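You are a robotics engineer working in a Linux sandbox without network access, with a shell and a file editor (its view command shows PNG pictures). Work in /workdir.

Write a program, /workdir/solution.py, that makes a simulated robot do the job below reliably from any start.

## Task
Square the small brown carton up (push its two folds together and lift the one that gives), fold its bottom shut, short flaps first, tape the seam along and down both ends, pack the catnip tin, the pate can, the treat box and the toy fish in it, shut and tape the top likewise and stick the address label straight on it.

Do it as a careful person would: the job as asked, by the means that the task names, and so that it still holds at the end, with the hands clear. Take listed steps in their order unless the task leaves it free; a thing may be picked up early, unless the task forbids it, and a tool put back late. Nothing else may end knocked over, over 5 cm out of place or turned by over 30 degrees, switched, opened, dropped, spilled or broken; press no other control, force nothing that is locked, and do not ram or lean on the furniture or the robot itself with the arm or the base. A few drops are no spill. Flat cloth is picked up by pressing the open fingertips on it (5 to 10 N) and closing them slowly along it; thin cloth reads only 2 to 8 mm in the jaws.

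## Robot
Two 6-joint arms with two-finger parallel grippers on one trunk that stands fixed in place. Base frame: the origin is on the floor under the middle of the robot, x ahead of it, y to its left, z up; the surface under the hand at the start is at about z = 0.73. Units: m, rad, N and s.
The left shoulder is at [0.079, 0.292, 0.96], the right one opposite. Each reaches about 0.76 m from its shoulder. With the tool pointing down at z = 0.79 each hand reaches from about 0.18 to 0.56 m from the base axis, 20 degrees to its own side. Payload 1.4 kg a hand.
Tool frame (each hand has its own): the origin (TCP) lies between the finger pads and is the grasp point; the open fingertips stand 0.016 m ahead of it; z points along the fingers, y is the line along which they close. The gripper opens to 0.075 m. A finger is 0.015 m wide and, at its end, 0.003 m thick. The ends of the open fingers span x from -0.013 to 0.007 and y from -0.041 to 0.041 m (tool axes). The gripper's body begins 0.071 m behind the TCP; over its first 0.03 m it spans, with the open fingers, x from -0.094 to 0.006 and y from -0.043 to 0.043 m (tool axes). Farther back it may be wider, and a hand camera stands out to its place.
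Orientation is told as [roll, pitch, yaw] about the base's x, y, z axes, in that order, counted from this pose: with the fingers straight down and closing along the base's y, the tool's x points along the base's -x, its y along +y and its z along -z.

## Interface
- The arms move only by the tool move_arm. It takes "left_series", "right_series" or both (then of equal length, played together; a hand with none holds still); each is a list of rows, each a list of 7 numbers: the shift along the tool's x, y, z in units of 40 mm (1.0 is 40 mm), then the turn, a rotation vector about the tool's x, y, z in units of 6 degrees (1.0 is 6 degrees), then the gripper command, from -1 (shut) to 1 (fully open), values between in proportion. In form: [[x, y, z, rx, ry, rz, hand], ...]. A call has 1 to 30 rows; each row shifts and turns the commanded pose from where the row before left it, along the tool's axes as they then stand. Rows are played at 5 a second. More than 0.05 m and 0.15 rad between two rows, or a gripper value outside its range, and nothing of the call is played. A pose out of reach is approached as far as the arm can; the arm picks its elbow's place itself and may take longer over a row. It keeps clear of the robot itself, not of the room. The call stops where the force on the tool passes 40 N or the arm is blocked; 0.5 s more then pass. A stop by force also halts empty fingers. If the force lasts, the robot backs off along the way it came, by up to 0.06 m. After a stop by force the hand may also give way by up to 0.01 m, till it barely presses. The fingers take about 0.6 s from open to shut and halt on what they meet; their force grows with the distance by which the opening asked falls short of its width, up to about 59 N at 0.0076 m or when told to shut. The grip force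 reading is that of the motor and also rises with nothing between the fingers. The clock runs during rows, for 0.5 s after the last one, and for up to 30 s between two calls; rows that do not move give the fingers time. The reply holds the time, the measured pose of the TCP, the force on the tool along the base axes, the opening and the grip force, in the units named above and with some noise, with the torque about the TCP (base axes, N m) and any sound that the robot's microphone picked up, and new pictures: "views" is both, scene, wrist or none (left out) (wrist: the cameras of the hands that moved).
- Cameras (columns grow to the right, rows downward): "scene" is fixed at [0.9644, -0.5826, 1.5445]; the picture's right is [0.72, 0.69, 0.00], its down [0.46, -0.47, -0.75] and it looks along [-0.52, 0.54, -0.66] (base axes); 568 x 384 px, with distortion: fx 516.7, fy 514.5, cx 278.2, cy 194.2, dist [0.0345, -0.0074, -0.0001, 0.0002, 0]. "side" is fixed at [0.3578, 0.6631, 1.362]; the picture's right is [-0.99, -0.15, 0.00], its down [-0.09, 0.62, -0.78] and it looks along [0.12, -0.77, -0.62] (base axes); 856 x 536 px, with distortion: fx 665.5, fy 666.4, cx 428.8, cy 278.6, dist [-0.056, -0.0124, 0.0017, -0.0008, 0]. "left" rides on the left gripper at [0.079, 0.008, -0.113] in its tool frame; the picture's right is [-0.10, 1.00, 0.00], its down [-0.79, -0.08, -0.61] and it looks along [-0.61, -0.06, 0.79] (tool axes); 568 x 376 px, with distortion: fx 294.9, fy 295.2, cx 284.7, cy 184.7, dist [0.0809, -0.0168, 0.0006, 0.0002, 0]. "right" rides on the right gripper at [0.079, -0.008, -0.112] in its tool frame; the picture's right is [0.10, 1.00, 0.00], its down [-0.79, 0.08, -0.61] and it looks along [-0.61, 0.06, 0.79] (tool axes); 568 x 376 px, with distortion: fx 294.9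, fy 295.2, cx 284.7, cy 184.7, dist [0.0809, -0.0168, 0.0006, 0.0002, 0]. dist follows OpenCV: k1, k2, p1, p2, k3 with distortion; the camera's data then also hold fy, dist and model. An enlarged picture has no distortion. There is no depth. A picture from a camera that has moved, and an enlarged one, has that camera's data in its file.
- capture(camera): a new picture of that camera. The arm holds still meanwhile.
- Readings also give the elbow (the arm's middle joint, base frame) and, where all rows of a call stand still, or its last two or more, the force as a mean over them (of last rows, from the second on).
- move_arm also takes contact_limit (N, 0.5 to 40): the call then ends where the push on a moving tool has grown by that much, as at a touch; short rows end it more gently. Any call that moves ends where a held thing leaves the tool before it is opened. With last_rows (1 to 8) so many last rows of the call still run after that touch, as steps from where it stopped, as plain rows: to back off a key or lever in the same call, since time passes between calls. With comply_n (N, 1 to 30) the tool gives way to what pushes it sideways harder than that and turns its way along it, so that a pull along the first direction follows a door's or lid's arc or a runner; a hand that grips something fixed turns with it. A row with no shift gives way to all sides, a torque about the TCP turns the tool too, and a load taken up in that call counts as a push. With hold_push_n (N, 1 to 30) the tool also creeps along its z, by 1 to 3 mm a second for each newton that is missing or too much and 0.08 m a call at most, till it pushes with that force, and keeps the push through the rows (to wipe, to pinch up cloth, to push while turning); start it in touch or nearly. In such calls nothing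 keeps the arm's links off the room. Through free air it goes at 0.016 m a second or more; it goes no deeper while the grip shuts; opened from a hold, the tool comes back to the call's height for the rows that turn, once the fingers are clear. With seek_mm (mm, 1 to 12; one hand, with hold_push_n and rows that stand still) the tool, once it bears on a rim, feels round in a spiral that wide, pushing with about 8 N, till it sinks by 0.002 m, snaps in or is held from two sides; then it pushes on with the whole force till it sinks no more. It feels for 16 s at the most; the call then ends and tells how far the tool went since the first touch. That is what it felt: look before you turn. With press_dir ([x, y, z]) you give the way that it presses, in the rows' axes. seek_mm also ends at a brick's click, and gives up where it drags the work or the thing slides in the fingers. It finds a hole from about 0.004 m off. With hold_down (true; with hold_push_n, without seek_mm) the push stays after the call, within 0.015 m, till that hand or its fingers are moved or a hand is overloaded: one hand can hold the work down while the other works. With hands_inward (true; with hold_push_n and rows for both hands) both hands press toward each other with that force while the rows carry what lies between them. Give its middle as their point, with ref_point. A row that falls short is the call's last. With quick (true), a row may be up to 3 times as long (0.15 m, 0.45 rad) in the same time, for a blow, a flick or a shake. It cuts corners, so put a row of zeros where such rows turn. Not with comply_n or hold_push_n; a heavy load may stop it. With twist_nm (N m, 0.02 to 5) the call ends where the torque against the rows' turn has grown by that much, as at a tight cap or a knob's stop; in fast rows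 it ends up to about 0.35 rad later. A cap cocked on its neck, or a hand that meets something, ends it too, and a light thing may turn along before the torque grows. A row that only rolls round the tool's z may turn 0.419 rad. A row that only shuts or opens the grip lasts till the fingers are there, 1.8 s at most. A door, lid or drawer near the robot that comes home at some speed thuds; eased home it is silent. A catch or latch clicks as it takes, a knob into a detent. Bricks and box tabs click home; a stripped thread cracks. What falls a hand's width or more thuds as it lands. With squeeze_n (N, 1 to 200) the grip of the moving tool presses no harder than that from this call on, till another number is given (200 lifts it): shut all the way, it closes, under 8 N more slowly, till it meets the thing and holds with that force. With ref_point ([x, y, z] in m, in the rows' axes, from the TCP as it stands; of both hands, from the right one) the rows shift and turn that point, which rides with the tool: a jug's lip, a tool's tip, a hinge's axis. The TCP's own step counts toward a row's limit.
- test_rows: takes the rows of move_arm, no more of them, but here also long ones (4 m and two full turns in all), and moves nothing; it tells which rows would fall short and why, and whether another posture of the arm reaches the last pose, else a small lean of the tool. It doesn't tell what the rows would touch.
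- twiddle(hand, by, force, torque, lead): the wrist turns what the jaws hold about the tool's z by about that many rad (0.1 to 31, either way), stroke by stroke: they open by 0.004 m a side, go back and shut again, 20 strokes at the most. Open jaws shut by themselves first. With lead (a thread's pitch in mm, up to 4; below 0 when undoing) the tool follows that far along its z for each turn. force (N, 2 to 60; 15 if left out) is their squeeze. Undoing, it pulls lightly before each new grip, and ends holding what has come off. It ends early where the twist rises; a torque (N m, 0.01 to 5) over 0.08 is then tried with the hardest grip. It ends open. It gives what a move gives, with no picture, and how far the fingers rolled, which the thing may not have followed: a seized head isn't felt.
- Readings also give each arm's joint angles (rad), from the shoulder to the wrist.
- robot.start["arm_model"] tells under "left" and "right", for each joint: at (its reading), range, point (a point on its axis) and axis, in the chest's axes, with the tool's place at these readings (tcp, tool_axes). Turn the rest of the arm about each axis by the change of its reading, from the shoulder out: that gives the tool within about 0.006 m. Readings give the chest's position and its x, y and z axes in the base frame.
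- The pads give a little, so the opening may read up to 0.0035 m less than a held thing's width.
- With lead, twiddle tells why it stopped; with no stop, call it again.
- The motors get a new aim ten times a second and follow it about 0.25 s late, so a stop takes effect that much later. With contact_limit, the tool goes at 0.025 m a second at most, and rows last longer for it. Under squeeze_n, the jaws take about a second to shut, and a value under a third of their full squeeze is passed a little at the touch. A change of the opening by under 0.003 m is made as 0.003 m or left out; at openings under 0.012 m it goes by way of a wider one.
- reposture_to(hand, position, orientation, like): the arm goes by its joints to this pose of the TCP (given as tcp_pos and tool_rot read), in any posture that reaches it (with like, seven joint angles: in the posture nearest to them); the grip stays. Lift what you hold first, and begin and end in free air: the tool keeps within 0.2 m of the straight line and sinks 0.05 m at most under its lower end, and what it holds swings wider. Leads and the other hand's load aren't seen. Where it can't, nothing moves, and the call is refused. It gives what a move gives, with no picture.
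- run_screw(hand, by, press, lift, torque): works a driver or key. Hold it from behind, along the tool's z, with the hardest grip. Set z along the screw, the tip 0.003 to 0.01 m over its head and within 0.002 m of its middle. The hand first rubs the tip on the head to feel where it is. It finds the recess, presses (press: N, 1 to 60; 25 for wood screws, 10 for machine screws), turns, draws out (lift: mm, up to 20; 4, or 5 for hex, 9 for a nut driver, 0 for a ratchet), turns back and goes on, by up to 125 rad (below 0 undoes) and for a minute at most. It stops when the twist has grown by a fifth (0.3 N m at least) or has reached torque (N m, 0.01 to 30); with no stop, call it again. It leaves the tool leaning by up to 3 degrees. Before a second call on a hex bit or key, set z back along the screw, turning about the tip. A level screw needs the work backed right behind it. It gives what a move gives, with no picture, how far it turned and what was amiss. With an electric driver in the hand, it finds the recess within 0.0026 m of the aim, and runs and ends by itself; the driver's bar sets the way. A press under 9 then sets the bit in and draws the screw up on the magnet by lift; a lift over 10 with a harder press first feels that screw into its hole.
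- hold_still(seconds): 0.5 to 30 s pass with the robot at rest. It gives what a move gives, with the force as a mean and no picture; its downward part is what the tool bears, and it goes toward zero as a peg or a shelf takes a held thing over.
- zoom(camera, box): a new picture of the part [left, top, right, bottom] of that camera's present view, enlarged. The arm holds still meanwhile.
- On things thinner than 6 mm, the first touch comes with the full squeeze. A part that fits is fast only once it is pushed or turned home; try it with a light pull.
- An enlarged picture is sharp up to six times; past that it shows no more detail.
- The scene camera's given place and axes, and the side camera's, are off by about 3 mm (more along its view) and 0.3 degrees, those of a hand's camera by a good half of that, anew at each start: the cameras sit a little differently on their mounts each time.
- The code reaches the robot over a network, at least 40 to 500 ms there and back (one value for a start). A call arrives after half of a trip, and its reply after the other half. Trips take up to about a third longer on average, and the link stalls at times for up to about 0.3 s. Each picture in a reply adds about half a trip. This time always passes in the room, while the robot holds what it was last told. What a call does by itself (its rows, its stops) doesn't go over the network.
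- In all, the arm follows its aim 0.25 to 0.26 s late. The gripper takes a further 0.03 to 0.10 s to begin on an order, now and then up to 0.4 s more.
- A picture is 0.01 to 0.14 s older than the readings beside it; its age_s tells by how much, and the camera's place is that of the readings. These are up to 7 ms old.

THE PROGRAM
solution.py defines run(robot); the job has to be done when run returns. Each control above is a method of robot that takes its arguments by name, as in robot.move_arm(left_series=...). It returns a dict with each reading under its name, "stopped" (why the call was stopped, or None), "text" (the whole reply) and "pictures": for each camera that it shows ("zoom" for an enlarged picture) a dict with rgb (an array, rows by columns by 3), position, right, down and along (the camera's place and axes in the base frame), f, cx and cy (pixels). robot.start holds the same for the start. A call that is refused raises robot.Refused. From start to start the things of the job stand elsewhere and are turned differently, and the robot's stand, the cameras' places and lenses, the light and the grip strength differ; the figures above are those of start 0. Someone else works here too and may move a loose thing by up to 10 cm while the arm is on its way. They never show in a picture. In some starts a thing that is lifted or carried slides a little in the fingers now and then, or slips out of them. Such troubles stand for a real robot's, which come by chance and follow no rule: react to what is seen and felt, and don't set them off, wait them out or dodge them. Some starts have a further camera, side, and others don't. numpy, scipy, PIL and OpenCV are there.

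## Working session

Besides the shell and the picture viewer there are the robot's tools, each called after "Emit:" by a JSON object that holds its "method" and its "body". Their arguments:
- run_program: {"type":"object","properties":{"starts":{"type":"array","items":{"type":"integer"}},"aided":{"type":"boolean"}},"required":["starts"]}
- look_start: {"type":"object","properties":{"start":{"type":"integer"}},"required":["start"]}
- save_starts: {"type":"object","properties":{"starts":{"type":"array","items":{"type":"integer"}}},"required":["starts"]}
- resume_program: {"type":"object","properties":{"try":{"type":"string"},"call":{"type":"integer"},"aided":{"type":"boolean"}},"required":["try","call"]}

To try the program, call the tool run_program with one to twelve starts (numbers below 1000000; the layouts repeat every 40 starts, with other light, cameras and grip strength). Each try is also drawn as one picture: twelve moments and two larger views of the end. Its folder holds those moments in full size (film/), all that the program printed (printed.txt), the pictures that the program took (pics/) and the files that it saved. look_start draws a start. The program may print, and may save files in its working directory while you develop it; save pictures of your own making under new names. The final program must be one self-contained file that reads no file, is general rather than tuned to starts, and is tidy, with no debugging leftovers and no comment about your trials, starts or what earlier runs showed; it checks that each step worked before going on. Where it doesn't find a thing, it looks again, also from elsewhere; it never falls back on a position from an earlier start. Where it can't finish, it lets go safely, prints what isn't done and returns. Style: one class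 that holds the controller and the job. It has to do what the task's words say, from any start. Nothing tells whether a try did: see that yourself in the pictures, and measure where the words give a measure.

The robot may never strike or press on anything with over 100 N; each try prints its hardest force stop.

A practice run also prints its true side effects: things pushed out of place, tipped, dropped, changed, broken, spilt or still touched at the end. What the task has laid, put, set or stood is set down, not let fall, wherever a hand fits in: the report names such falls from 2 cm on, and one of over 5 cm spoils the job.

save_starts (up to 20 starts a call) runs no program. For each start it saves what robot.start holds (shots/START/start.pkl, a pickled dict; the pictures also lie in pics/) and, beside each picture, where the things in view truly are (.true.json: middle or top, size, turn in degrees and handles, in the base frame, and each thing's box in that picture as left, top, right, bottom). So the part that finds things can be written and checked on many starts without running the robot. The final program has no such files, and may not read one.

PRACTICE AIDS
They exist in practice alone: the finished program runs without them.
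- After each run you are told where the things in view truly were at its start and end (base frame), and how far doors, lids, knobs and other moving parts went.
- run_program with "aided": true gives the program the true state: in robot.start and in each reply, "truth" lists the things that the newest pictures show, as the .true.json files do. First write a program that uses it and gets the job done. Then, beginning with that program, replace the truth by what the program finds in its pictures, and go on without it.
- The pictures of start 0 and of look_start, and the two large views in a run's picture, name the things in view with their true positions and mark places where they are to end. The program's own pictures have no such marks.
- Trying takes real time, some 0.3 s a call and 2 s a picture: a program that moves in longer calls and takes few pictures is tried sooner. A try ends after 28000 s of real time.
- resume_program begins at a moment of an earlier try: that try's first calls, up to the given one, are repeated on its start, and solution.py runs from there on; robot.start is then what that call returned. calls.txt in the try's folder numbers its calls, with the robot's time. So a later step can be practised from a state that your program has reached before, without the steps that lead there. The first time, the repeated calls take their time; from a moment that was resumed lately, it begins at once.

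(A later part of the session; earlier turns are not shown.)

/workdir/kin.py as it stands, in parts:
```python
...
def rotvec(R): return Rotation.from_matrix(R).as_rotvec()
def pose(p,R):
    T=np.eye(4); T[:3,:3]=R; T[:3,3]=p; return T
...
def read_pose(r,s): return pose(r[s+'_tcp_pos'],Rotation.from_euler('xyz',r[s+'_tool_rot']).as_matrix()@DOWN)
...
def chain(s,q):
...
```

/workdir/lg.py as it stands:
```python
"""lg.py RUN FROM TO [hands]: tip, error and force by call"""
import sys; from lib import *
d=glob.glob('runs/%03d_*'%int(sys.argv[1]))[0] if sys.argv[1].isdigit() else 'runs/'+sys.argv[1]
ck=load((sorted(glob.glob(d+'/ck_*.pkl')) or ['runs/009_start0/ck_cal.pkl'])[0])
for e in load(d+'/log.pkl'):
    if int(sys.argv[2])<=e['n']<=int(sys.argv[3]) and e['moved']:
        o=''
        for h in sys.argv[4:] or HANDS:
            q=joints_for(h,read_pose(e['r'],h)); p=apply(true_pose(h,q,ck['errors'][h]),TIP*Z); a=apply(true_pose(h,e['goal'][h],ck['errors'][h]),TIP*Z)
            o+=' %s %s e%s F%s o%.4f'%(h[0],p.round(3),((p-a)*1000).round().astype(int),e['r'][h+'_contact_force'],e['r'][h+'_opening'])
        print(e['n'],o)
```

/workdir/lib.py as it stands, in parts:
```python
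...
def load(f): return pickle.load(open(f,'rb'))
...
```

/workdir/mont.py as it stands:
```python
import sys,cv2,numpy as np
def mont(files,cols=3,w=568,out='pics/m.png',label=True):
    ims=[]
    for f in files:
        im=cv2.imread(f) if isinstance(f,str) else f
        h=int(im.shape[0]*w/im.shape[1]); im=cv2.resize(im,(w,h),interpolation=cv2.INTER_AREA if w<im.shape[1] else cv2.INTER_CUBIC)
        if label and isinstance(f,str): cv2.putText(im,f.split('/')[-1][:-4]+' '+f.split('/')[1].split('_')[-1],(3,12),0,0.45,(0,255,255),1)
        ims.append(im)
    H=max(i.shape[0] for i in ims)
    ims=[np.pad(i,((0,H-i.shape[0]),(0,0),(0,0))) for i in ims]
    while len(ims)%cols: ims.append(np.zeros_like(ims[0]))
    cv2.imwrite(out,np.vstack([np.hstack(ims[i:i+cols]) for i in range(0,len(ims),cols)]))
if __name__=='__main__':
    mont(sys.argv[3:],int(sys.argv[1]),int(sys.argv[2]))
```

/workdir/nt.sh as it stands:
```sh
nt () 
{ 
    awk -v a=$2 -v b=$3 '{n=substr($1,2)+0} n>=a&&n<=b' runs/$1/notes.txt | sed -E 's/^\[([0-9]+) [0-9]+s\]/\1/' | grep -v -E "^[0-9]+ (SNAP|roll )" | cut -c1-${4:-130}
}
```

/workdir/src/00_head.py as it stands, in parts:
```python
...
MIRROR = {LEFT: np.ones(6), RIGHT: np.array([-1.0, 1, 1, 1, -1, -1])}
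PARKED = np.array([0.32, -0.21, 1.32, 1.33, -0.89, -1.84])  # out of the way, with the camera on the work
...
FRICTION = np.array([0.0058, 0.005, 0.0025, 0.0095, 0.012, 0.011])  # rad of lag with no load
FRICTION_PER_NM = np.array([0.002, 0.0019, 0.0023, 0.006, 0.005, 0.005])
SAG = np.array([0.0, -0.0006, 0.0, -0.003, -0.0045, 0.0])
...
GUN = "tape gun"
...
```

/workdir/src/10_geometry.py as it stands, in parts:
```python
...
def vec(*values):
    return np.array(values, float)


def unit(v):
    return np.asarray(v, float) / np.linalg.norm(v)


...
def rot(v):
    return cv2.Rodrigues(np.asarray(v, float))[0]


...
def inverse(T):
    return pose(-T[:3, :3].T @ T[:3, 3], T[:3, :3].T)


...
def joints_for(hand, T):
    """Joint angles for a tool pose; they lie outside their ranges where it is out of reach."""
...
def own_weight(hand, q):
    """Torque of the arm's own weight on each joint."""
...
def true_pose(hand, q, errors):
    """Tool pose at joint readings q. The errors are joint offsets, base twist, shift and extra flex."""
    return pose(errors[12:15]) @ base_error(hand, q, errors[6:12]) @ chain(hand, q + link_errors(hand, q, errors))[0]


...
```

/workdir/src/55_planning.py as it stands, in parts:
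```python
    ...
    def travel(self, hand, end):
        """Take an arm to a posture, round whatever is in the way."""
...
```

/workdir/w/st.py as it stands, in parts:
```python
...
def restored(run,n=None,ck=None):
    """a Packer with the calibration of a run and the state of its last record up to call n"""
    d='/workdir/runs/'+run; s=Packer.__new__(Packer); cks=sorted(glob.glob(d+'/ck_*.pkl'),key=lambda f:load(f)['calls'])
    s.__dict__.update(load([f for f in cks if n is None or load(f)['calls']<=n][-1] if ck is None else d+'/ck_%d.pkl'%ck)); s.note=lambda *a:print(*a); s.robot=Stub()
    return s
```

```bash
cd /workdir && cat lib.py | head -50; cat > w/j2.py <<'E'
import sys; from lib import *
S=[]
for d in sorted(glob.glob('runs/064_start*')):
    L=load(d+'/log.pkl')
    for h in HANDS:
        prev=None
        for e in L:
            q=joints_for(h,read_pose(e['r'],h))
            if h in e['moved'] and prev is not None and not e['r'].get('stopped'):
                c=joints_for(h,e['cmd'][h]); T,p,ax=chain(h,q)
                G=[np.array([np.cross(T[:3,k],-Z)@a for a in ax]) for k in range(3)]
                S.append(dict(run=d[14:],h=h,n=e['n'],q=q,dq=q-prev[0],dc=c-prev[1],e=c-q,dr=e['drift'][h],w=own_weight(h,q),G=G,o=e['r'][h+'_opening'],gf=e['r'][h+'_grasp_force'],z=T[2,3]))
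            prev=q,joints_for(h,e['cmd'][h])
pickle.dump(S,open('w/jt.pkl','wb')); print(len(S))
E
./r w/j2.py; cat > w/j3.py <<'E'
from lib import *
S=load('w/jt.pkl')
def rob(A,y):
    w=np.ones(len(y))
    for _ in range(30):
        x=np.linalg.lstsq(A*w[:,None],y*w,rcond=None)[0]; r=y-A@x; s=1.48*np.median(abs(r)); w=1/np.sqrt(1+(r/s/1.5)**2)
    return x,s
def feats(s,j): return [1,s['q'][j]*1,s['w'][j],s['G'][0][j],s['G'][1][j],s['G'][2][j],s['dr'][j],s['dr'][j]*abs(s['w'][j])]
for j in range(6):
    print('joint',j,'  const q w Gx Gy Gz dr dr|w|')
    for h in HANDS:
        U=[s for s in S if s['h']==h and s['z']>.93 and abs(s['dr'][j])==1 and s['dq'][j]*s['dr'][j]>.004]
        A=np.array([feats(s,j) for s in U]); y=np.array([s['e'][j] for s in U])*1000
        old=y-1000*np.array([SAG[j]*s['w'][j]+.9*s['dr'][j]*(FRICTION[j]+FRICTION_PER_NM[j]*abs(s['w'][j])) for s in U])
        x,sd=rob(A,y); print(' ',h,len(U),x.round(1),'sd',round(sd,1),'old',round(1.48*np.median(abs(old)),1))
E
./r w/j3.py
```

```text
import glob,pickle
exec(''.join(open(f).read() for f in sorted(glob.glob('/workdir/src/*.py'))))
from mont import mont
np.set_printoptions(precision=3,suppress=True,linewidth=220)
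def load(f): return pickle.load(open(f,'rb'))
def plane_view(p,origin,u,v,size,res,tick=0.01):
    """picture of the plane origin+a*u+b*v (a right, b up), with tick marks"""
    a=np.arange(size[0],size[1],res); b=np.arange(size[3],size[2],-res)
    P=vec(*origin)+a[None,:,None]*vec(*u)+b[:,None,None]*vec(*v); uv=project(p,P).astype(np.float32)
    im=cv2.remap(p['rgb'][:,:,::-1].copy(),uv[...,0],uv[...,1],cv2.INTER_CUBIC)
    if tick:
        for i in np.arange(np.ceil(size[0]/tick),size[1]/tick):
            for j in np.arange(np.ceil(size[2]/tick),size[3]/tick):
                c=(int(round((i*tick-size[0])/res)),int(round((size[3]-j*tick)/res))); cv2.circle(im,c,1 if (i%5 or j%5) else 3,(255,0,0),-1)
                if i%5==0 and j%5==0: cv2.putText(im,'%d,%d'%(round(i*tick*1000),round(j*tick*1000)),(c[0]+3,c[1]-3),0,.4,(255,255,255),1)
    return im
def loadpng(f):
    import json
    p=json.load(open(f[:-4]+'.json')); p['rgb']=cv2.imread(f)[:,:,::-1].copy(); p['pose']=stated_pose(p); return p
def records(run,kind=None):
    """perception records of a run with their pictures"""
    d='/workdir/runs/'+run; F={h:sorted(glob.glob(d+'/pics/*_%s.png'%h),key=lambda f:int(f.split('/')[-1].split('_')[0])) for h in HANDS}
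    D=[r for r in load(d+'/data.pkl') if kind is None or r['kind'] in kind.split()]
    for r in D:
        r['run']=run
        for p in r['pics']: p['rgb']=cv2.imread(d+'/w_%s_%d.jpg'%p['id'])[:,:,::-1].copy(); p['hidden']=cv2.imdecode(p['hidden'],0)>0; p['pose']=p.get('model',p['pose']); p['tint']=np.float32(p['tint']*(vec(.72/.66,1,.885/.86) if run<'064' else 1))
    return D
def drawn(p,sets,at=None,r=90,size=360):
    """crop round `at` with sets of faces drawn"""
    c=project(p,np.vstack([f[0] for f in sets[0]]).mean(0) if at is None else at); k=size/(2*r); M=np.array([[k,0,size/2-k*c[0]],[0,k,size/2-k*c[1]]])
    im=p['rgb'][:,:,::-1].copy(); im[p['hidden']]//=2; im=cv2.warpAffine(im,M,(size,size),flags=cv2.INTER_CUBIC)
    for faces,col in zip(sets,((255,0,255),(0,255,0),(255,255,0))):
        if not faces: continue
        P=probes(faces,.006)[0]
        for uv in project(p,P[~covered(p['pose'][:3,3],P,faces)]): cv2.circle(im,tuple(np.clip(M@np.r_[uv,1],-9,999).round().astype(int)),0,col,-1)
    return im
7125
joint 0   const q w Gx Gy Gz dr dr|w|
  left 861 [-3.4  0.3  0.   0.   0.   0.   8.3  0. ] sd 6.9 old 6.1
  right 770 [1.9 6.7 0.  0.  0.  0.  6.9 0. ] sd 10.4 old 10.0
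joint 1   const q w Gx Gy Gz dr dr|w|
  left 986 [ 13.3  -4.5  -1.2  -6.8  -4.6 -24.5  13.8   0.8] sd 12.5 old 13.3
  right 735 [11.1 24.3 -2.9  0.5  0.1  8.6  2.9  2.1] sd 9.3 old 10.6
joint 2   const q w Gx Gy Gz dr dr|w|
  left 1042 [ 13.2  -3.8  -1.9  -8.   -0.6 -10.9 -20.4   6.8] sd 13.5 old 13.3
  right 840 [ 23.9   0.3  -6.2  -7.    1.9   5.8 -19.1   6.7] sd 13.4 old 14.0
joint 3   const q w Gx Gy Gz dr dr|w|
  left 1030 [ -37.6   22.8  115.9  -10.4    7.3 -213.4   25.7  -20.9] sd 25.4 old 23.8
  right 892 [ 9.1 -0.3 -3.7  3.8 -3.9 -6.4 11.7  8. ] sd 13.8 old 15.6
joint 4   const q w Gx Gy Gz dr dr|w|
  left 887 [ 0.9 -3.1 -3.6  0.6  4.1 -7.1 11.3 21.1] sd 8.3 old 9.9
  right 766 [ 11.2 -45.2 -23.   -5.3   8.4 -45.1  15.   -2.7] sd 10.9 old 15.0
joint 5   const q w Gx Gy Gz dr dr|w|
  left 856 [-3.   0.6  0.  -2.9  4.2 -0.  13.5  0. ] sd 12.0 old 13.7
  right 861 [ 6.9  0.5 -0.  -0.3 -4.6  0.  14.8  0. ] sd 12.7 old 15.5
```

```bash
cd /workdir && python3 -c "import matplotlib; print(matplotlib.__version__)"; cat > w/j4.py <<'E'
from lib import *
import sys
S=load('w/jt.pkl')
def plot(xs,ys,cs,xr,yr,title,W=320,H=240):
    im=np.full((H,W,3),255,np.uint8)
    f=lambda x,y:(int((x-xr[0])/(xr[1]-xr[0])*W),int((yr[1]-y)/(yr[1]-yr[0])*H))
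    for y in np.arange(-60,61,20): cv2.line(im,f(xr[0],y),f(xr[1],y),(220,220,220) if y else (0,0,0),1)
    for x in np.arange(np.ceil(xr[0]),xr[1]): cv2.line(im,f(x,yr[0]),f(x,yr[1]),(220,220,220) if x else (0,0,0),1)
    for x,y,c in zip(xs,ys,cs): cv2.circle(im,f(x,np.clip(y,-99,99)),2,c,-1)
    cv2.putText(im,title,(3,12),0,.45,(0,0,0),1); cv2.rectangle(im,(0,0),(W-1,H-1),(0,0,0)); return im
rows=[]
for run in sys.argv[1:]:
    r=[]
    for j in range(6):
        U=[s for s in S if s['run']==run and s['h']=='right' and s['z']>.77 and abs(s['dr'][j])==1 and s['dq'][j]*s['dr'][j]>.004]
        xr=[(-1.5,1.5),(-.5,2),(0,3),(-.5,1.7),(-1.6,1.6),(-2.1,2.1)][j]
        r.append(plot([s['q'][j] for s in U],[s['e'][j]*1000 for s in U],[((0,0,255) if abs(s['dc']).max()<.3 else (170,170,255)) if s['dr'][j]>0 else ((255,0,0) if abs(s['dc']).max()<.3 else (255,200,170)) for s in U],xr,(-70,70),'%s j%d'%(run,j),260,220))
    rows.append(np.hstack(r))
cv2.imwrite('pics/m.png',np.vstack(rows))
E
./r w/j4.py 2 15 6 22
```

```text
Traceback (most recent call last):
  File "<string>", line 1, in <module>
    import matplotlib; print(matplotlib.__version__)
    ^^^^^^^^^^^^^^^^^
ModuleNotFoundError: No module named 'matplotlib'
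```

View /workdir/pics/m.png

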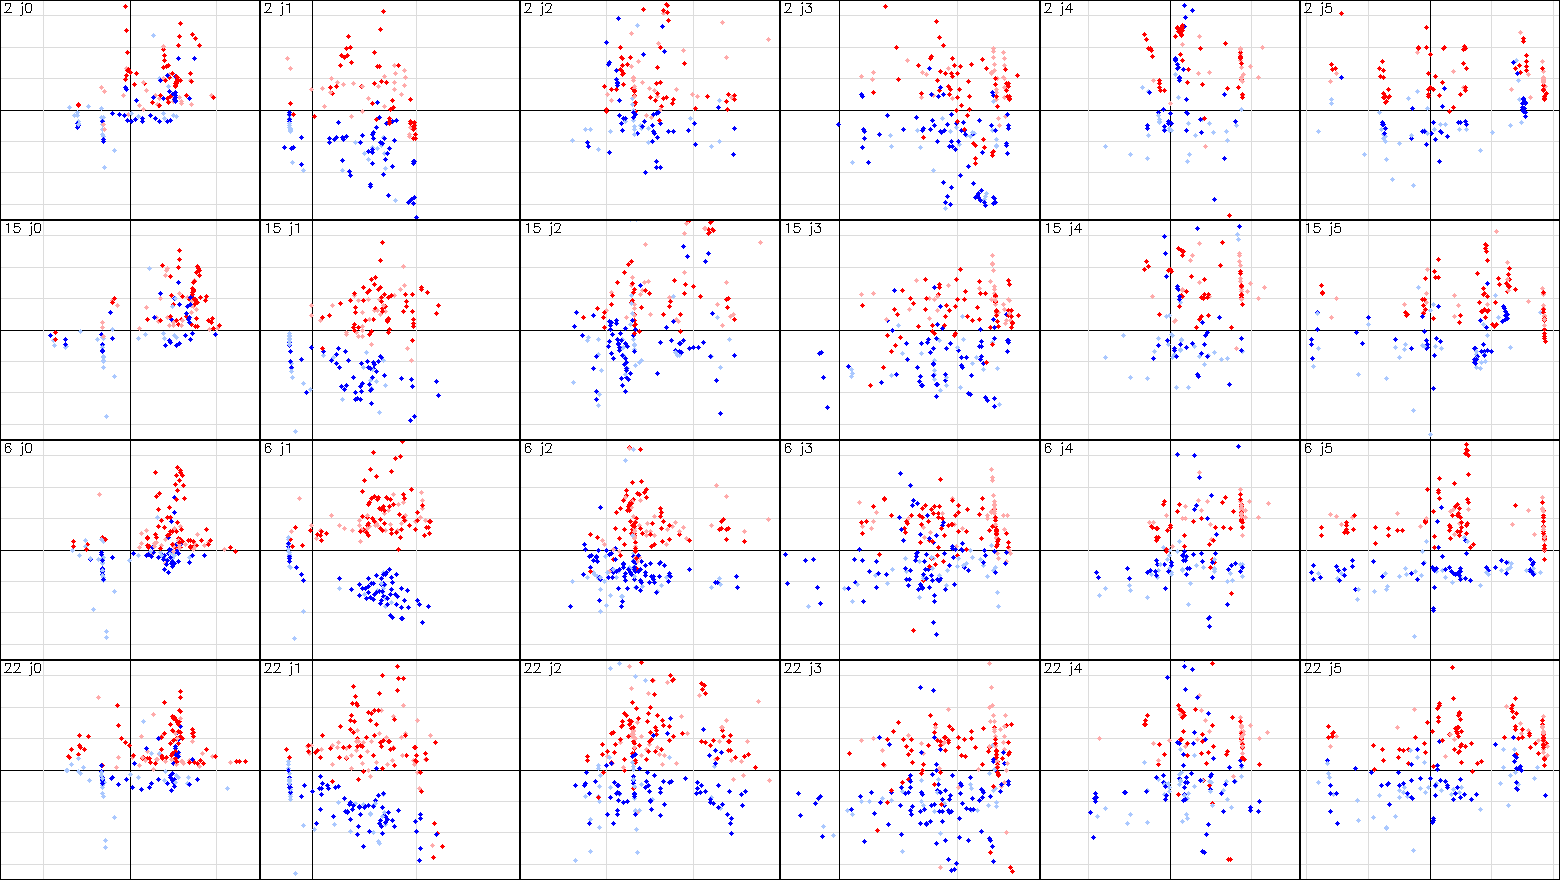

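```bash
cd /workdir && cat > w/j5.py <<'E'
import sys; from lib import *
for run in sys.argv[1:]:
  L=load('runs/%s/log.pkl'%run)
  for h in HANDS:
    o=[]; last=0
    for a,e in zip(L,L[1:]):
        if np.allclose(e['goal'][h],PARKED*MIRROR[h]) and np.allclose(a['goal'][h],e['goal'][h]) and e['n']>last+25:
            T=read_pose(e['r'],h); C=e['cmd'][h]; last=e['n']
            o.append('%d:%s'%(e['n'],((joints_for(h,C)-joints_for(h,T))*1000).round().astype(int)))
    print(run,h); print(' '.join(o))
E
./r w/j5.py 064_start2 064_start15 064_start22; grep -h TEXT runs/064_start{2,15,22}/notes.txt | cut -c1-200 | head -20
```

```text
064_start2 left
40:[  9  -5 -16  28 -27 -25] 66:[  7  -8 -12  13 -19 -11] 99:[  7  -1  -8  15 -16  -9] 139:[  8  -3 -14  21 -16  -3] 181:[  2  -7   9  11 -13 -13] 223:[  5  -5 -11  15 -19 -17] 269:[  6  -2 -17  16 -19 -11] 329:[-12  -4 -17  17 -10 -16] 364:[  7 -11  -6  14 -13 -12] 394:[ -2  -8  -7   6  -8 -23] 420:[  0  -5   2  15 -10  -9] 446:[  0  -5   2  15 -10  -9] 472:[  0  -5   2  16 -10  -9] 498:[  0  -4   1  17 -11  -7] 524:[-1 -4 -1 18 -9 -6] 550:[-1 -4 -1 18 -9 -6]
064_start2 right
40:[-6 -2 -1  9 19 15] 86:[ 14  -8 -12  11   8  16] 140:[ -6  -4  10 -21  17  11] 182:[-10 -12  -2  -7  24  26] 208:[-2 -1 -6  4 10  7] 234:[ -5 -12  13  12  16  17] 270:[ -5 -14  20   4  16  14] 321:[ -7 -11 -11  16   0  13] 347:[-13  -2   7  27  21   2] 374:[-15  -4   9  20  23   4] 415:[-18 -11   5  28  35  16] 463:[-20  -6  12  11  34  12] 502:[-10  -8  18  35  39  15] 538:[-12 -10  16  37  36  15]
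064_start15 left
40:[  3 -10 -16  21 -22 -29] 66:[  3 -12  -5   4 -16  -6] 92:[  3  -9  -9   8 -17  -3] 118:[  5  -5  -4   6 -15   2] 144:[  3 -10  -9   6 -17  -6] 183:[ -5 -11 -12  12 -14  -7] 209:[  4 -11  13 -13 -17  -9] 239:[  5 -16  -3   4 -19 -12] 281:[ -5 -14  -5   9 -23 -17] 329:[  7 -10  -5   8 -21  -5] 389:[ -7  -6   1   6 -19  -5] 423:[  4  -9 -16  13 -19  -6] 454:[  7  -5 -16  13 -21  -7] 484:[ 10  -9 -19  17 -17  -4] 510:[ 10  -8 -16  14 -18  -2] 536:[ 10  -6 -19  18 -19   1] 562:[ 10  -6 -19  18 -19   1] 588:[ 10  -6 -18  17 -18   0]
064_start15 right
40:[ -3 -10  10   7  21  26] 104:[ 5 -6 -6  9 18  9] 130:[-15  -4  15  21  23  -2] 184:[-13  -4 -12  23  25   0] 240:[-20  -8 -20  33  46   5] 266:[-7 -5  7  3 16  5] 292:[-5 -5  9 17 21  6] 330:[-10 -12  14  13  24   0] 381:[ -9 -14  -4  12  -6  11] 407:[-11 -11  15  13  19   7] 434:[-12 -13  17  11  20  11] 460:[-20 -19   7  25  40   8] 486:[-22  -8  -6  38  39   3] 515:[-14 -20  30  -5  36  23] 550:[ -5 -22  19  20  36  12] 588:[  2 -27  18  16  32  23]
064_start22 left
40:[ 11  -2 -25  30 -23 -27] 66:[  9  -3 -24  17 -14  -7] 92:[  9  -3 -24  16 -14  -7] 150:[  2  -1  -2  -1 -13 -23] 176:[  3  -2  -1  -2 -12 -25] 206:[ 12  -2 -22  22 -28 -29] 232:[  8  -4   0   7 -18  -7] 258:[  4  -6 -11  13 -11 -15] 299:[  2  -4  -7   5 -14 -17] 361:[ -5   0  -9   9 -17 -10] 395:[ -4  -9  -3  -2  -5 -25] 423:[  2   2 -26  19  -9 -18] 449:[ -8   3 -24   8  -2 -16] 475:[ -8   3 -23   8  -2 -17] 501:[ -8   3 -23   8  -2 -17] 527:[ -8   2 -23   7  -2 -17] 553:[ -8   2 -23   7  -2 -17] 579:[ -7   1 -21   5  -2 -20] 605:[ -7   1 -21   5  -2 -20] 637:[ -2  -7 -25  16 -14 -30] 663:[  0  -2  -2  -3  -9 -15] 705:[ 13  19 -41  32 -20  -4] 765:[  4   4 -13  21 -18  10] 812:[  9  26 -51  48 -27  -3] 852:[ 10  28 -32  49 -23   1]
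064_start22 right
40:[ -6 -11  14   6  24  23] 100:[  3 -14  18  10  20  16] 151:[ -3 -10  -2  -4  12  16] 183:[-12 -14  18  -8  20   5] 209:[-13  -7  -8  11  20  -1] 235:[-7  3 -7  0 15  8] 261:[-9 -4  4 10 23  7] 300:[-2 -7 10 16 15 15] 353:[ -1 -13   1  -3   6  29] 379:[ -5 -11  10  10  13   7] 405:[ -6 -12  12   8  13   8] 444:[-16 -18   5  40  28   8] 478:[ -8 -14  14   7  31  31] 514:[ -5 -14  25  -2  23  27] 544:[-7 -3 19 23 25 19] 591:[-7 -5 14 10 16 14] 638:[-1  0 -9 -1  7 19] 672:[ -5 -11  27   4  23  19] 706:[-4 -8 15  1 15 22] 757:[  3   0 -26  19   3  21] 783:[  7  -2 -16  -1   1  23] 809:[  6  -2 -17   0   2  22] 853:[ -6  -5 -40  29  20  22]
[146 307s] TEXT stopped in row 5 (left hand): the held thing left the tool; the commanded pose is now the measured one
[191 404s] TEXT stopped in row 2 (left hand): the held thing left the tool; the commanded pose is now the measured one
[193 407s] TEXT stopped in row 2 (left hand): the held thing left the tool; the commanded pose is now the measured one
[316 666s] TEXT heard: snap
[352 753s] TEXT stopped in row 4 (left hand): the held thing left the tool; the commanded pose is now the measured one
[190 458s] TEXT stopped in row 4 (left hand): the held thing left the tool; the commanded pose is now the measured one
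[191 459s] TEXT stopped in row 1 (left hand): the held thing left the tool; the commanded pose is now the measured one
[248 582s] TEXT stopped in row 2 (left hand): the held thing left the tool; the commanded pose is now the measured one
[250 585s] TEXT stopped in row 2 (left hand): the held thing left the tool; the commanded pose is now the measured one
[252 587s] TEXT stopped in row 2 (left hand): the held thing left the tool; the commanded pose is now the measured one
[376 861s] TEXT heard: snap
[411 953s] TEXT stopped in row 4 (left hand): the held thing left the tool; the commanded pose is now the measured one
[158 354s] TEXT stopped in row 5 (right hand): the held thing left the tool; the commanded pose is now the measured one
[218 491s] TEXT stopped in row 2 (right hand): the held thing left the tool; the commanded pose is now the measured one
[220 493s] TEXT stopped in row 2 (left hand): the held thing left the tool; the commanded pose is now the measured one
[348 772s] TEXT heard: snap
[383 858s] TEXT stopped in row 4 (left hand): the held thing left the tool; the commanded pose is now the measured one
[558 1255s] TEXT heard: thud | stopped in row 15 (right hand): the held thing left the tool; the commanded pose is now the measured one
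[648 1481s] TEXT stopped in row 2 (right hand): the held thing left the tool; the commanded pose is now the measured one
[650 1484s] TEXT stopped in row 2 (left hand): the held thing left the tool; the commanded pose is now the measured one
```

```bash
cd /workdir && sed -n '478,490p' runs/064_start2/calls.txt | cut -c1-300; cat > w/j6.py <<'E'
import sys; from lib import *
def plot(series,title,W=1500,H=200,yr=20):
    im=np.full((H,W,3),255,np.uint8); f=lambda x,y:(int(x/900*W),int((yr-np.clip(y,-yr,yr))/2/yr*H))
    for y in range(-20,21,5): cv2.line(im,f(0,y),f(900,y),(225,225,225) if y else (0,0,0),1)
    for x in range(0,900,100): cv2.line(im,f(x,-yr),f(x,yr),(225,225,225),1)
    for (x,y),c in zip(series,((0,0,255),(0,160,0),(255,0,0),(0,0,0))):
        for a,b in zip(x,y): cv2.circle(im,f(a,b),2,c,-1)
    cv2.putText(im,title,(3,12),0,.45,(0,0,0),1); cv2.rectangle(im,(0,0),(W-1,H-1),(0,0,0)); return im
rows=[]
for run,h in (a.split(':') for a in sys.argv[1:]):
    L=load('runs/%s/log.pkl'%run); n=[];E=[];st=[]
    for e in L:
        if h not in e['moved']: continue
        if e['r'].get('stopped'): st.append(e['n'])
        q=joints_for(h,read_pose(e['r'],h)); w=own_weight(h,q)
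        C=chain(h,q+SAG*w+.9*e['drift'][h]*(FRICTION+FRICTION_PER_NM*abs(w)))[0]
        n.append(e['n']); E.append((C-e['cmd'][h])[:3,3]*1000)
    E=np.array(E); rows.append(plot([(n,E[:,k]) for k in range(3)]+[(np.repeat(st,9),np.tile(np.arange(-20,21,5),len(st)))],run+h))
cv2.imwrite('pics/m.png',np.vstack(rows))
E
./r w/j6.py 064_start2:right 064_start15:right 064_start22:right 064_start22:left 064_start6:right
```

```text
478 1046.6 s move_arm
479 1047.9 s move_arm
480 1048.7 s move_arm
481 1060.0 s move_arm
482 1061.1 s move_arm
483 1061.9 s move_arm
484 1062.7 s move_arm
485 1063.7 s move_arm
486 1064.5 s move_arm
487 1065.3 s move_arm
488 1067.3 s move_arm
489 1068.2 s move_arm
490 1069.0 s move_arm
```

View /workdir/pics/m.png

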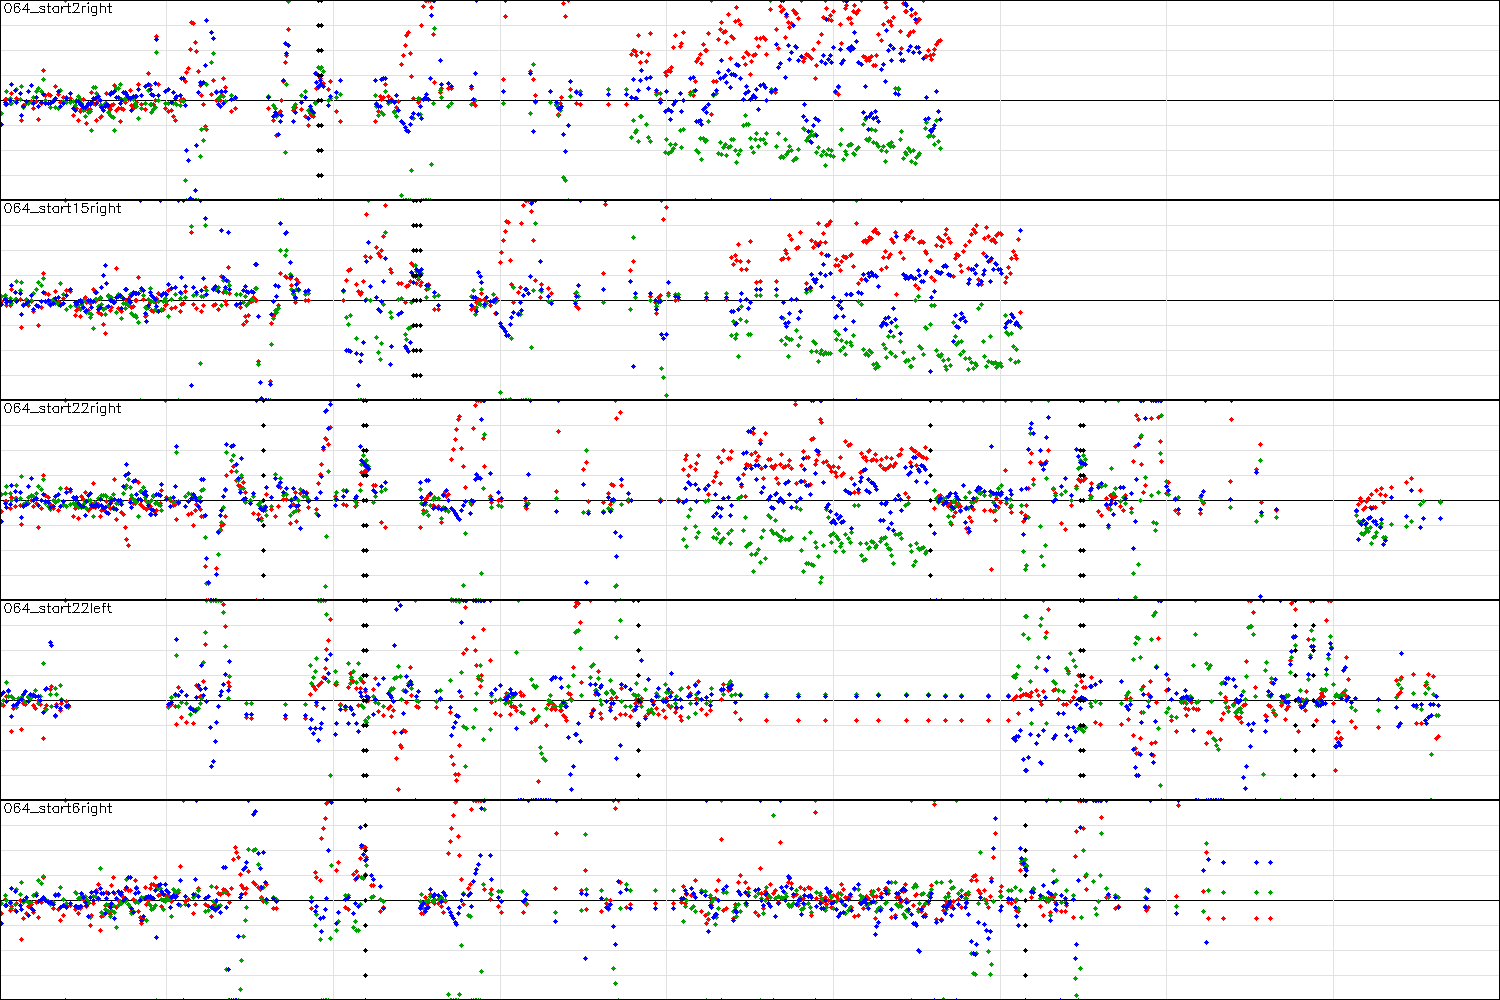

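```bash
cd /workdir && cat > w/j7.py <<'E'
import sys; from lib import *
import collections
for run,a,b in (('064_start2',377,379),('064_start22',409,410),('064_start22',813,814)):
    for e in load('runs/%s/log.pkl'%run):
        if a<=e['n']<=b: print(run,e['n'],e['moved'],e['goal']['right'].round(2),[l for l in e['r']['text'].split('\n') if not l.startswith(('left_','right_','chest'))])
C=collections.Counter()
for d in glob.glob('runs/064_start*'):
    for e in load(d+'/log.pkl'):
        for l in e['r']['text'].split('\n'):
            if not l.startswith(('left_','right_','chest','time')): C[re.sub(r'[-\d.]+','N',l)[:170]]+=1
for k,v in C.most_common(30): print(v,k)
E
./r w/j7.py | cut -c1-700
```

```text
064_start2 377 ['left'] [-0.32 -0.21  1.32  1.33  0.89  1.84] ['time: 818.8', "left joints allow a turn about the tool's z of: [3.316, -0.873]"]
064_start2 378 ['left'] [-0.32 -0.21  1.32  1.33  0.89  1.84] ['time: 821.5', "left joints allow a turn about the tool's z of: [3.316, -0.873]"]
064_start2 379 ['right'] [ 0.39  0.36  1.63  0.68  0.12 -0.18] ['time: 827.4', "right joints allow a turn about the tool's z of: [2.269, -1.92]"]
064_start22 409 ['left'] [-0.32 -0.21  1.32  1.33  0.89  1.84] ['time: 927.3', "left joints allow a turn about the tool's z of: [3.491, -0.698]"]
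064_start22 410 ['right'] [ 0.39  0.19  1.94  0.37  0.15 -0.29] ['time: 933.4', "right joints allow a turn about the tool's z of: [2.443, -1.745]"]
064_start22 813 ['left'] [-0.32 -0.21  1.32  1.33  0.89  1.84] ['time: 1827.6', "left joints allow a turn about the tool's z of: [4.189, -0.175]", 'stops so far: 2, the hardest at 40 N']
064_start22 814 ['right'] [-0.32 -0.21  1.32  1.33  0.89  1.84] ['time: 1828.6', "right joints allow a turn about the tool's z of: [0.175, -4.189]", 'stops so far: 2, the hardest at 40 N']
4008 right joints allow a turn about the tool's z of: [N, N]
3214 left joints allow a turn about the tool's z of: [N, N]
1386 stops so far: N, the hardest at N N
176 heard: rip
32 stopped in row N (left hand): the held thing left the tool; the commanded pose is now the measured one
12 heard: snap
11 heard: rip, rip
8 stopped in row N (right hand): the held thing left the tool; the commanded pose is now the measured one
5 stopped in row N (left hand): the force on the tool passed its limit at N N (the readings are from after the stop); the commanded pose is now the measured one
3 heard: snap, rip, snap
2 heard: thud
1 stopped in row N (right hand): the force on the tool passed its limit at N N (the readings are from after the stop); the commanded pose is now the measured one
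1 heard: snap, rip
```

```bash
cd /workdir && cat > w/j8.py <<'E'
import sys; from lib import *
from w.st import *
for run,a,b in (('064_start2',379,415),('064_start2',430,565),('064_start15',437,610),('064_start22',410,555),('064_start22',815,865)):
    L=[e for e in load('runs/%s/log.pkl'%run) if a<=e['n']<=b and 'right' in e['moved']]; h='right'; P=[]
    for e in L:
        q=joints_for(h,read_pose(e['r'],h)); w=own_weight(h,q)
        P.append((chain(h,q+SAG*w+.9*e['drift'][h]*(FRICTION+FRICTION_PER_NM*abs(w)))[0],e['cmd'][h]))
    def f(x):
        M=pose(x[:3],rot(x[3:])); return np.concatenate([np.r_[(A-M@B)[:3,3]/.002,rotvec(A[:3,:3]@(M@B)[:3,:3].T)/.01] for A,B in P])
    x=least_squares(f,np.zeros(6),loss='cauchy').x; w=x[3:]; p=np.cross(w,x[:3])/(w@w); u=unit(w)
    p=p+u*((vec(.2,-.3,1.2)-p)@u)
    print(run,a,b,'turn',(w*1000).round(),'axis point',p,'slide',round(u@x[:3]*1000,1))
s=restored('064_start2',ck=9); L={e['n']:e for e in load('runs/064_start2/log.pkl')}
s.goal=dict(L[378]['goal']); s.opening={h:.06 for h in HANDS}; s.send=lambda t:print(np.array(t['right']).round(2))
s.travel('right',L[379]['goal']['right'])
E
./r w/j8.py | cut -c1-200
```

```text
064_start2 379 415 turn [-24. -20.   3.] axis point [ 0.172 -0.251  1.307] slide -1.8
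064_start2 430 565 turn [-25. -25.   4.] axis point [ 0.203 -0.284  1.308] slide -2.4
064_start15 437 610 turn [-22. -15.   4.] axis point [ 0.182 -0.229  1.388] slide -2.8
064_start22 410 555 turn [-17. -13.  -1.] axis point [ 0.174 -0.281  1.372] slide -0.9
064_start22 815 865 turn [-9. -1. -3.] axis point [ 0.178 -0.712  1.36 ] slide 1.9
[[-0.32 -0.21  1.32  1.33  0.89  1.84]
 [-0.29 -0.18  1.33  1.3   0.85  1.74]
 [-0.25 -0.16  1.35  1.27  0.82  1.65]
 [-0.22 -0.13  1.36  1.24  0.78  1.55]
 [-0.18 -0.1   1.38  1.21  0.74  1.46]
 [-0.15 -0.07  1.39  1.18  0.71  1.36]
 [-0.12 -0.05  1.41  1.14  0.67  1.26]
 [-0.08 -0.02  1.42  1.11  0.63  1.17]
 [-0.05  0.01  1.44  1.08  0.6   1.07]
 [-0.01  0.03  1.45  1.05  0.56  0.98]
 [ 0.02  0.06  1.47  1.02  0.53  0.88]
 [ 0.05  0.09  1.48  0.99  0.49  0.78]
 [ 0.09  0.11  1.5   0.96  0.45  0.69]
 [ 0.12  0.14  1.51  0.93  0.42  0.59]
 [ 0.16  0.17  1.53  0.9   0.38  0.5 ]
 [ 0.19  0.2   1.54  0.87  0.34  0.4 ]
 [ 0.22  0.22  1.55  0.84  0.31  0.3 ]
 [ 0.26  0.25  1.57  0.8   0.27  0.21]
 [ 0.29  0.28  1.58  0.77  0.23  0.11]
 [ 0.33  0.3   1.6   0.74  0.2   0.02]
 [ 0.36  0.33  1.61  0.71  0.16 -0.08]
 [ 0.39  0.36  1.63  0.68  0.12 -0.18]
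 [ 0.39  0.36  1.63  0.68  0.12 -0.18]]
```

```bash
cd /workdir && cat > w/j9.py <<'E'
import sys; from lib import *
out=[]
for d in sorted(glob.glob('runs/064_start*')):
  A=load(d+'/log.pkl')
  for h in HANDS:
    L=[e for e in A if h in e['moved']]; M=np.eye(4); P=[]
    for e in L:
        q=joints_for(h,read_pose(e['r'],h)); w=own_weight(h,q)
        P.append(chain(h,q+SAG*w+.9*e['drift'][h]*(FRICTION+FRICTION_PER_NM*abs(w)))[0])
    def cost(M,i): 
        r=[np.linalg.norm((P[k]-M@L[k]['cmd'][h])[:3,3])*1000 for k in range(i,min(i+4,len(L)))]; return np.median(r)
    parked=lambda e:np.allclose(e['goal'][h],PARKED*MIRROR[h]); since=0
    for i in range(1,len(L)):
        a,e=L[i-1],L[i]
        if a['r'].get('stopped'): M=np.eye(4)
        if parked(e) and not parked(a): since=i
        if parked(a) and not parked(e):
            b=[x for x in A if x['n']<e['n']][-1]
            M1=read_pose(b['r'],h)@inverse(a['cmd'][h]); c0,c1=cost(M,i),cost(M1,i)
            stops=[x['n'] for x in A if L[since]['n']<x['n']<e['n'] and x['r'].get('stopped')]
            out.append((c1<c0,d[9:],h,e['n'],'cost %.1f %.1f'%(c0,c1),'idle %.0f last %.0f'%(b['r']['time']-L[since]['r']['time'],b['r']['time']-a['r']['time']),'stills',i-since-1,'stops',stops))
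            if c1<c0-1.5: M=M1
for o in out:
    if o[0] and float(o[4].split()[1])>4.5 or o[-1]: print(*o)
print(len(out))
E
./r w/j9.py
```

```text
True start13 left 167 cost 13.7 13.0 idle 13 last 11 stills 2 stops []
True start13 right 168 cost 13.1 12.4 idle 60 last 15 stills 2 stops []
True start13 right 381 cost 8.0 3.2 idle 95 last 15 stills 3 stops [353]
True start15 right 208 cost 12.5 1.6 idle 52 last 8 stills 2 stops [190, 191]
True start15 right 439 cost 11.4 1.6 idle 91 last 14 stills 3 stops [411]
True start2 left 163 cost 15.7 13.3 idle 12 last 10 stills 2 stops []
True start2 right 164 cost 6.9 2.7 idle 54 last 14 stills 2 stops [146]
True start2 right 379 cost 11.6 2.1 idle 86 last 14 stills 3 stops [352]
True start22 left 186 cost 8.4 1.5 idle 94 last 12 stills 3 stops [158]
True start22 left 608 cost 9.2 1.8 idle 375 last 12 stills 12 stops [558]
True start22 right 185 cost 12.5 11.6 idle 2 last 0 stills 1 stops []
True start22 right 410 cost 10.1 3.2 idle 85 last 13 stills 3 stops [383]
True start22 right 675 cost 11.3 10.8 idle 4 last 0 stills 2 stops []
True start22 right 815 cost 8.2 2.0 idle 104 last 0 stills 3 stops [777, 788]
True start26 left 121 cost 9.4 2.8 idle 173 last 2 stills 3 stops [95]
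True start3 left 406 cost 8.7 7.8 idle 4 last 3 stills 1 stops []
True start3 right 191 cost 9.8 1.9 idle 52 last 8 stills 2 stops [173, 174]
True start3 right 284 cost 9.5 4.9 idle 81 last 0 stills 2 stops [243]
True start3 right 727 cost 11.7 10.9 idle 3 last 0 stills 2 stops []
True start3 right 857 cost 7.2 3.4 idle 100 last 0 stills 4 stops [822]
True start6 right 189 cost 8.7 3.2 idle 60 last 9 stills 2 stops [172]
True start8 right 209 cost 13.6 11.7 idle 49 last 7 stills 2 stops []
True start8 right 435 cost 8.5 2.1 idle 88 last 14 stills 3 stops [406]
True start8 right 701 cost 11.8 11.7 idle 3 last 0 stills 2 stops []
350
```

```bash
cd /workdir
. ./nt.sh; nt 064_start3 225 246 150; python3 lg.py 064_start3 238 244 left;  python3 lg.py 064_start22 772 778 left; python3 lg.py 064_start22 784 789 left; echo OK:; python3 lg.py 064_start22 795 801 left; nt 064_start22 760 800 150;  python3 mont.py 3 520 runs/064_start3/s024[45]_trouble* runs/064_start22/s077[89]_trouble* runs/064_start3/s082[34]_trouble*
```

```text
227 crease left tip [0.382 0.133 0.877] err mm [-7.2 -0.2 -6.7] deg [ 0.1  1.5 -0.1] F [0.4, -1.3, 0.1] open 0.0126
227 crease right tip [ 0.379 -0.072  0.872] err mm [ -5.7   0.8 -11.6] deg [-0.5  1.6 -0. ] F [0.0, 2.6, -3.8] open 0.0133
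235 see carton 0.76 [0.395 0.03  0.859] yaw 88 up 1 shear 87 [-5. 96. -1. 99.]
236 DONE fold_short_flaps real 1261 cpu 119
236 pick left 0.93 [0.08, -1.1]
236 pick left 0.93 [0]
238 see tape gun 0.54 [0.301 0.421] 5
238 off tape gun [3. 3. 0.] 0.0 tilt 0
243 TEXT stopped in row 1 (left hand): the force on the tool passed its limit at 40 N (the readings are from after the stop); the commanded pose is no
243 TROUBLE a move did not finish: stopped in row 1 (left hand): the force on the tool passed its limit at 40 N (the readings are from after the stop)
244 pick left 0.93 [0]
244 travel left room -0.0062
238  l [0.338 0.425 0.797] e[-2  2  1] F[-0.1, -0.6, 1.2] o0.0497
239  l [0.338 0.426 0.77 ] e[-3  1 -1] F[0.6, 0.1, 1.1] o0.0497
240  l [0.333 0.427 0.744] e[-7  3  8] F[-1.9, -1.3, 7.3] o0.0497
241  l [0.332 0.427 0.742] e[-8  2  6] F[-6.2, -1.4, 12.3] o0.0497
242  l [0.333 0.427 0.741] e[-8  2  5] F[-6.7, -1.4, 16.6] o0.0497
243  l [0.341 0.426 0.739] e[0 1 3] F[-0.1, 0.2, 0.9] o0.0266
772  l [0.291 0.384 0.769] e[-3 -1 -2] F[-0.6, -0.4, 0.7] o0.0493
773  l [0.295 0.385 0.77 ] e[ 1  0 -1] F[-1.8, -0.2, -0.1] o0.0493
774  l [0.303 0.39  0.743] e[9 5 7] F[-0.2, 1.8, 4.9] o0.0493
775  l [0.305 0.392 0.74 ] e[11  7  4] F[-0.5, 4.1, 10.2] o0.0493
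776  l [0.305 0.391 0.739] e[11  6  3] F[-1.2, 4.8, 12.1] o0.0493
777  l [0.303 0.389 0.739] e[9 4 3] F[-0.1, 0.3, 0.1] o0.0266
784  l [0.304 0.376 0.771] e[ 4 -1  0] F[-0.3, 0.4, -1.1] o0.0504
785  l [0.314 0.38  0.741] e[14  4  5] F[0.5, 1.6, 5.5] o0.0504
786  l [0.314 0.381 0.74 ] e[14  4  4] F[0.5, 4.1, 10.6] o0.0504
787  l [0.313 0.381 0.739] e[13  4  3] F[2.8, 3.9, 11.8] o0.0508
788  l [0.308 0.379 0.739] e[8 2 3] F[-0.9, -0.3, 0.6] o0.0399
OK:
795  l [0.305 0.367 0.771] e[ 1 -1  0] F[2.0, 1.9, -1.1] o0.0500
796  l [0.318 0.371 0.741] e[13  3  5] F[0.2, 3.0, 6.2] o0.0500
797  l [0.319 0.372 0.74 ] e[15  3  4] F[-0.6, 4.7, 12.7] o0.0500
798  l [0.318 0.372 0.739] e[14  3  3] F[1.6, 2.9, 13.9] o0.0500
799  l [0.312 0.369 0.738] e[7 1 2] F[0.7, 3.8, 16.3] o0.0231
800  l [0.307 0.363 0.764] e[ 2 -6 -2] F[-0.7, -0.7, -5.2] o0.0217
801  l [0.348 0.26  0.763] e[-5  2 -3] F[-3.9, -0.6, -3.3] o0.0217
766 see carton 0.72 [0.407 0.051 0.784] yaw 25 up 1 shear 90 [ 90. 100.  90.  93.]
766 tape [  0  -9  -4 -14  -6 -15  -3 -13   1  -9   7  -3  16   6  24  14  32  24  38  33] [50 50 51 53 53 56 58 57 61 55 62 56 65 56 67 61 67 63 67 6
767 DONE tape_end real 3784 cpu 257
767 pick left 0.84 [0]
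770 see tape gun 0.59 [0.3   0.425] -98
777 TEXT stopped in row 1 (left hand): the force on the tool passed its limit at 40 N (the readings are from after the stop); the commanded pose is no
777 TROUBLE a move did not finish: stopped in row 1 (left hand): the force on the tool passed its limit at 40 N (the readings are from after the stop)
778 pick left 0.96 [0]
778 travel left room -0.0075
782 see tape gun 0.61 [0.308 0.416] -101
788 TEXT stopped in row 1 (left hand): the force on the tool passed its limit at 40 N (the readings are from after the stop); the commanded pose is no
788 TROUBLE a move did not finish: stopped in row 1 (left hand): the force on the tool passed its limit at 40 N (the readings are from after the stop)
789 pick left 0.84 [0]
789 travel left room -0.008
792 see tape gun 0.6 [0.316 0.407] -106
```

View /workdir/pics/m.png

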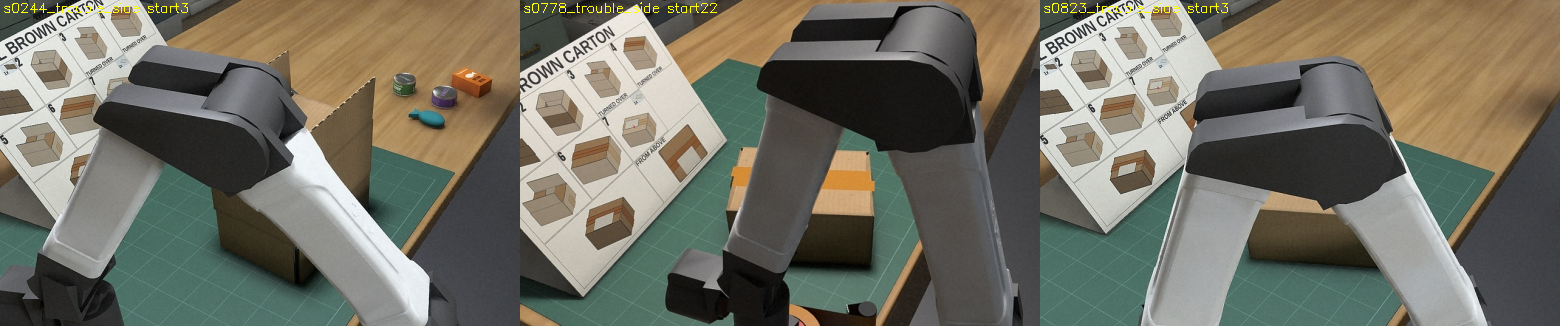

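```bash
cd /workdir && cat > w/j10.py <<'E'
import sys; from lib import *
for d in sorted(glob.glob('runs/064_start*')):
    A=load(d+'/log.pkl'); D=load(d+'/data.pkl'); ck=load(d+'/ck_1.pkl'); h='left'; o=[]
    for a,e in zip(A,A[1:]):
        if a['r']['left_opening']>.045 and e['r']['left_opening']<.04 and e['r']['left_tcp_pos'][2]<.79 and e['r']['left_tcp_pos'][1]>.15:
            R=[r for r in D if r['n']<e['n'] and r['kind']=='see' and r['arg']==GUN and 'truth' in r]
            if not R or e['n']-R[-1]['n']>12: continue
            G=R[-1]['truth'][GUN]; q=joints_for(h,read_pose(a['r'],h)); T=inverse(G)@true_pose(h,q,ck['errors'][h]); B=inverse(G)@true_pose(h,a['goal'][h],ck['errors'][h])
            o.append('%s%d t%.2f %s F%.0f'%('F' if B[0,0]>0 else 'U',e['n'],B[0,2],(T[:3,3]*1000).round().astype(int),a['r']['left_contact_force'][2]))
    print(d[9:],' | '.join(o))
E
./r w/j10.py
```

```text
start1 
start10 
start13 U211 t-0.00 [36  2 -2] F13 | F279 t0.00 [ 49   1 -10] F1 | F687 t0.00 [ 51   0 -11] F2 | U749 t0.00 [35  6 -4] F9
start15 U271 t0.00 [34  4 -3] F15 | F340 t0.00 [ 51   3 -10] F1
start2 U213 t0.00 [36  2 -3] F16 | F278 t-0.00 [50  0 -9] F1
start22 U240 t-0.00 [34  3 -4] F21 | F309 t0.00 [48  1 -8] F-1 | F715 t0.00 [ 48   0 -10] F1 | U777 t0.00 [34 11 -6] F12 | U788 t0.00 [34 12 -6] F12 | U799 t0.00 [34 12 -6] F14
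start26 U261 t0.00 [35  1 -4] F16 | F328 t0.00 [ 53   0 -10] F1 | F375 t0.00 [54  0 -9] F-1 | F754 t0.00 [ 52   3 -10] F1 | U816 t0.00 [35 10 -6] F13
start3 U243 t0.00 [36  5 -4] F17 | U253 t0.00 [45  8 -9] F12 | U271 t-0.00 [33  9 -4] F16 | F350 t-0.00 [ 49   1 -10] F1 | F766 t-0.00 [ 49   1 -10] F4 | U832 t-0.00 [33  7 -5] F12
start31 
start6 U240 t0.15 [41  2 -7] F4 | F309 t0.00 [ 49   0 -10] F2 | F682 t0.00 [ 50   0 -10] F2 | U743 t0.15 [37  3 -8] F4
start7 
start8 U260 t-0.00 [35  5  1] F18 | F330 t0.00 [ 49   0 -10] F2 | F740 t0.00 [ 51   0 -10] F2 | U799 t0.00 [33  7 -4] F12
```

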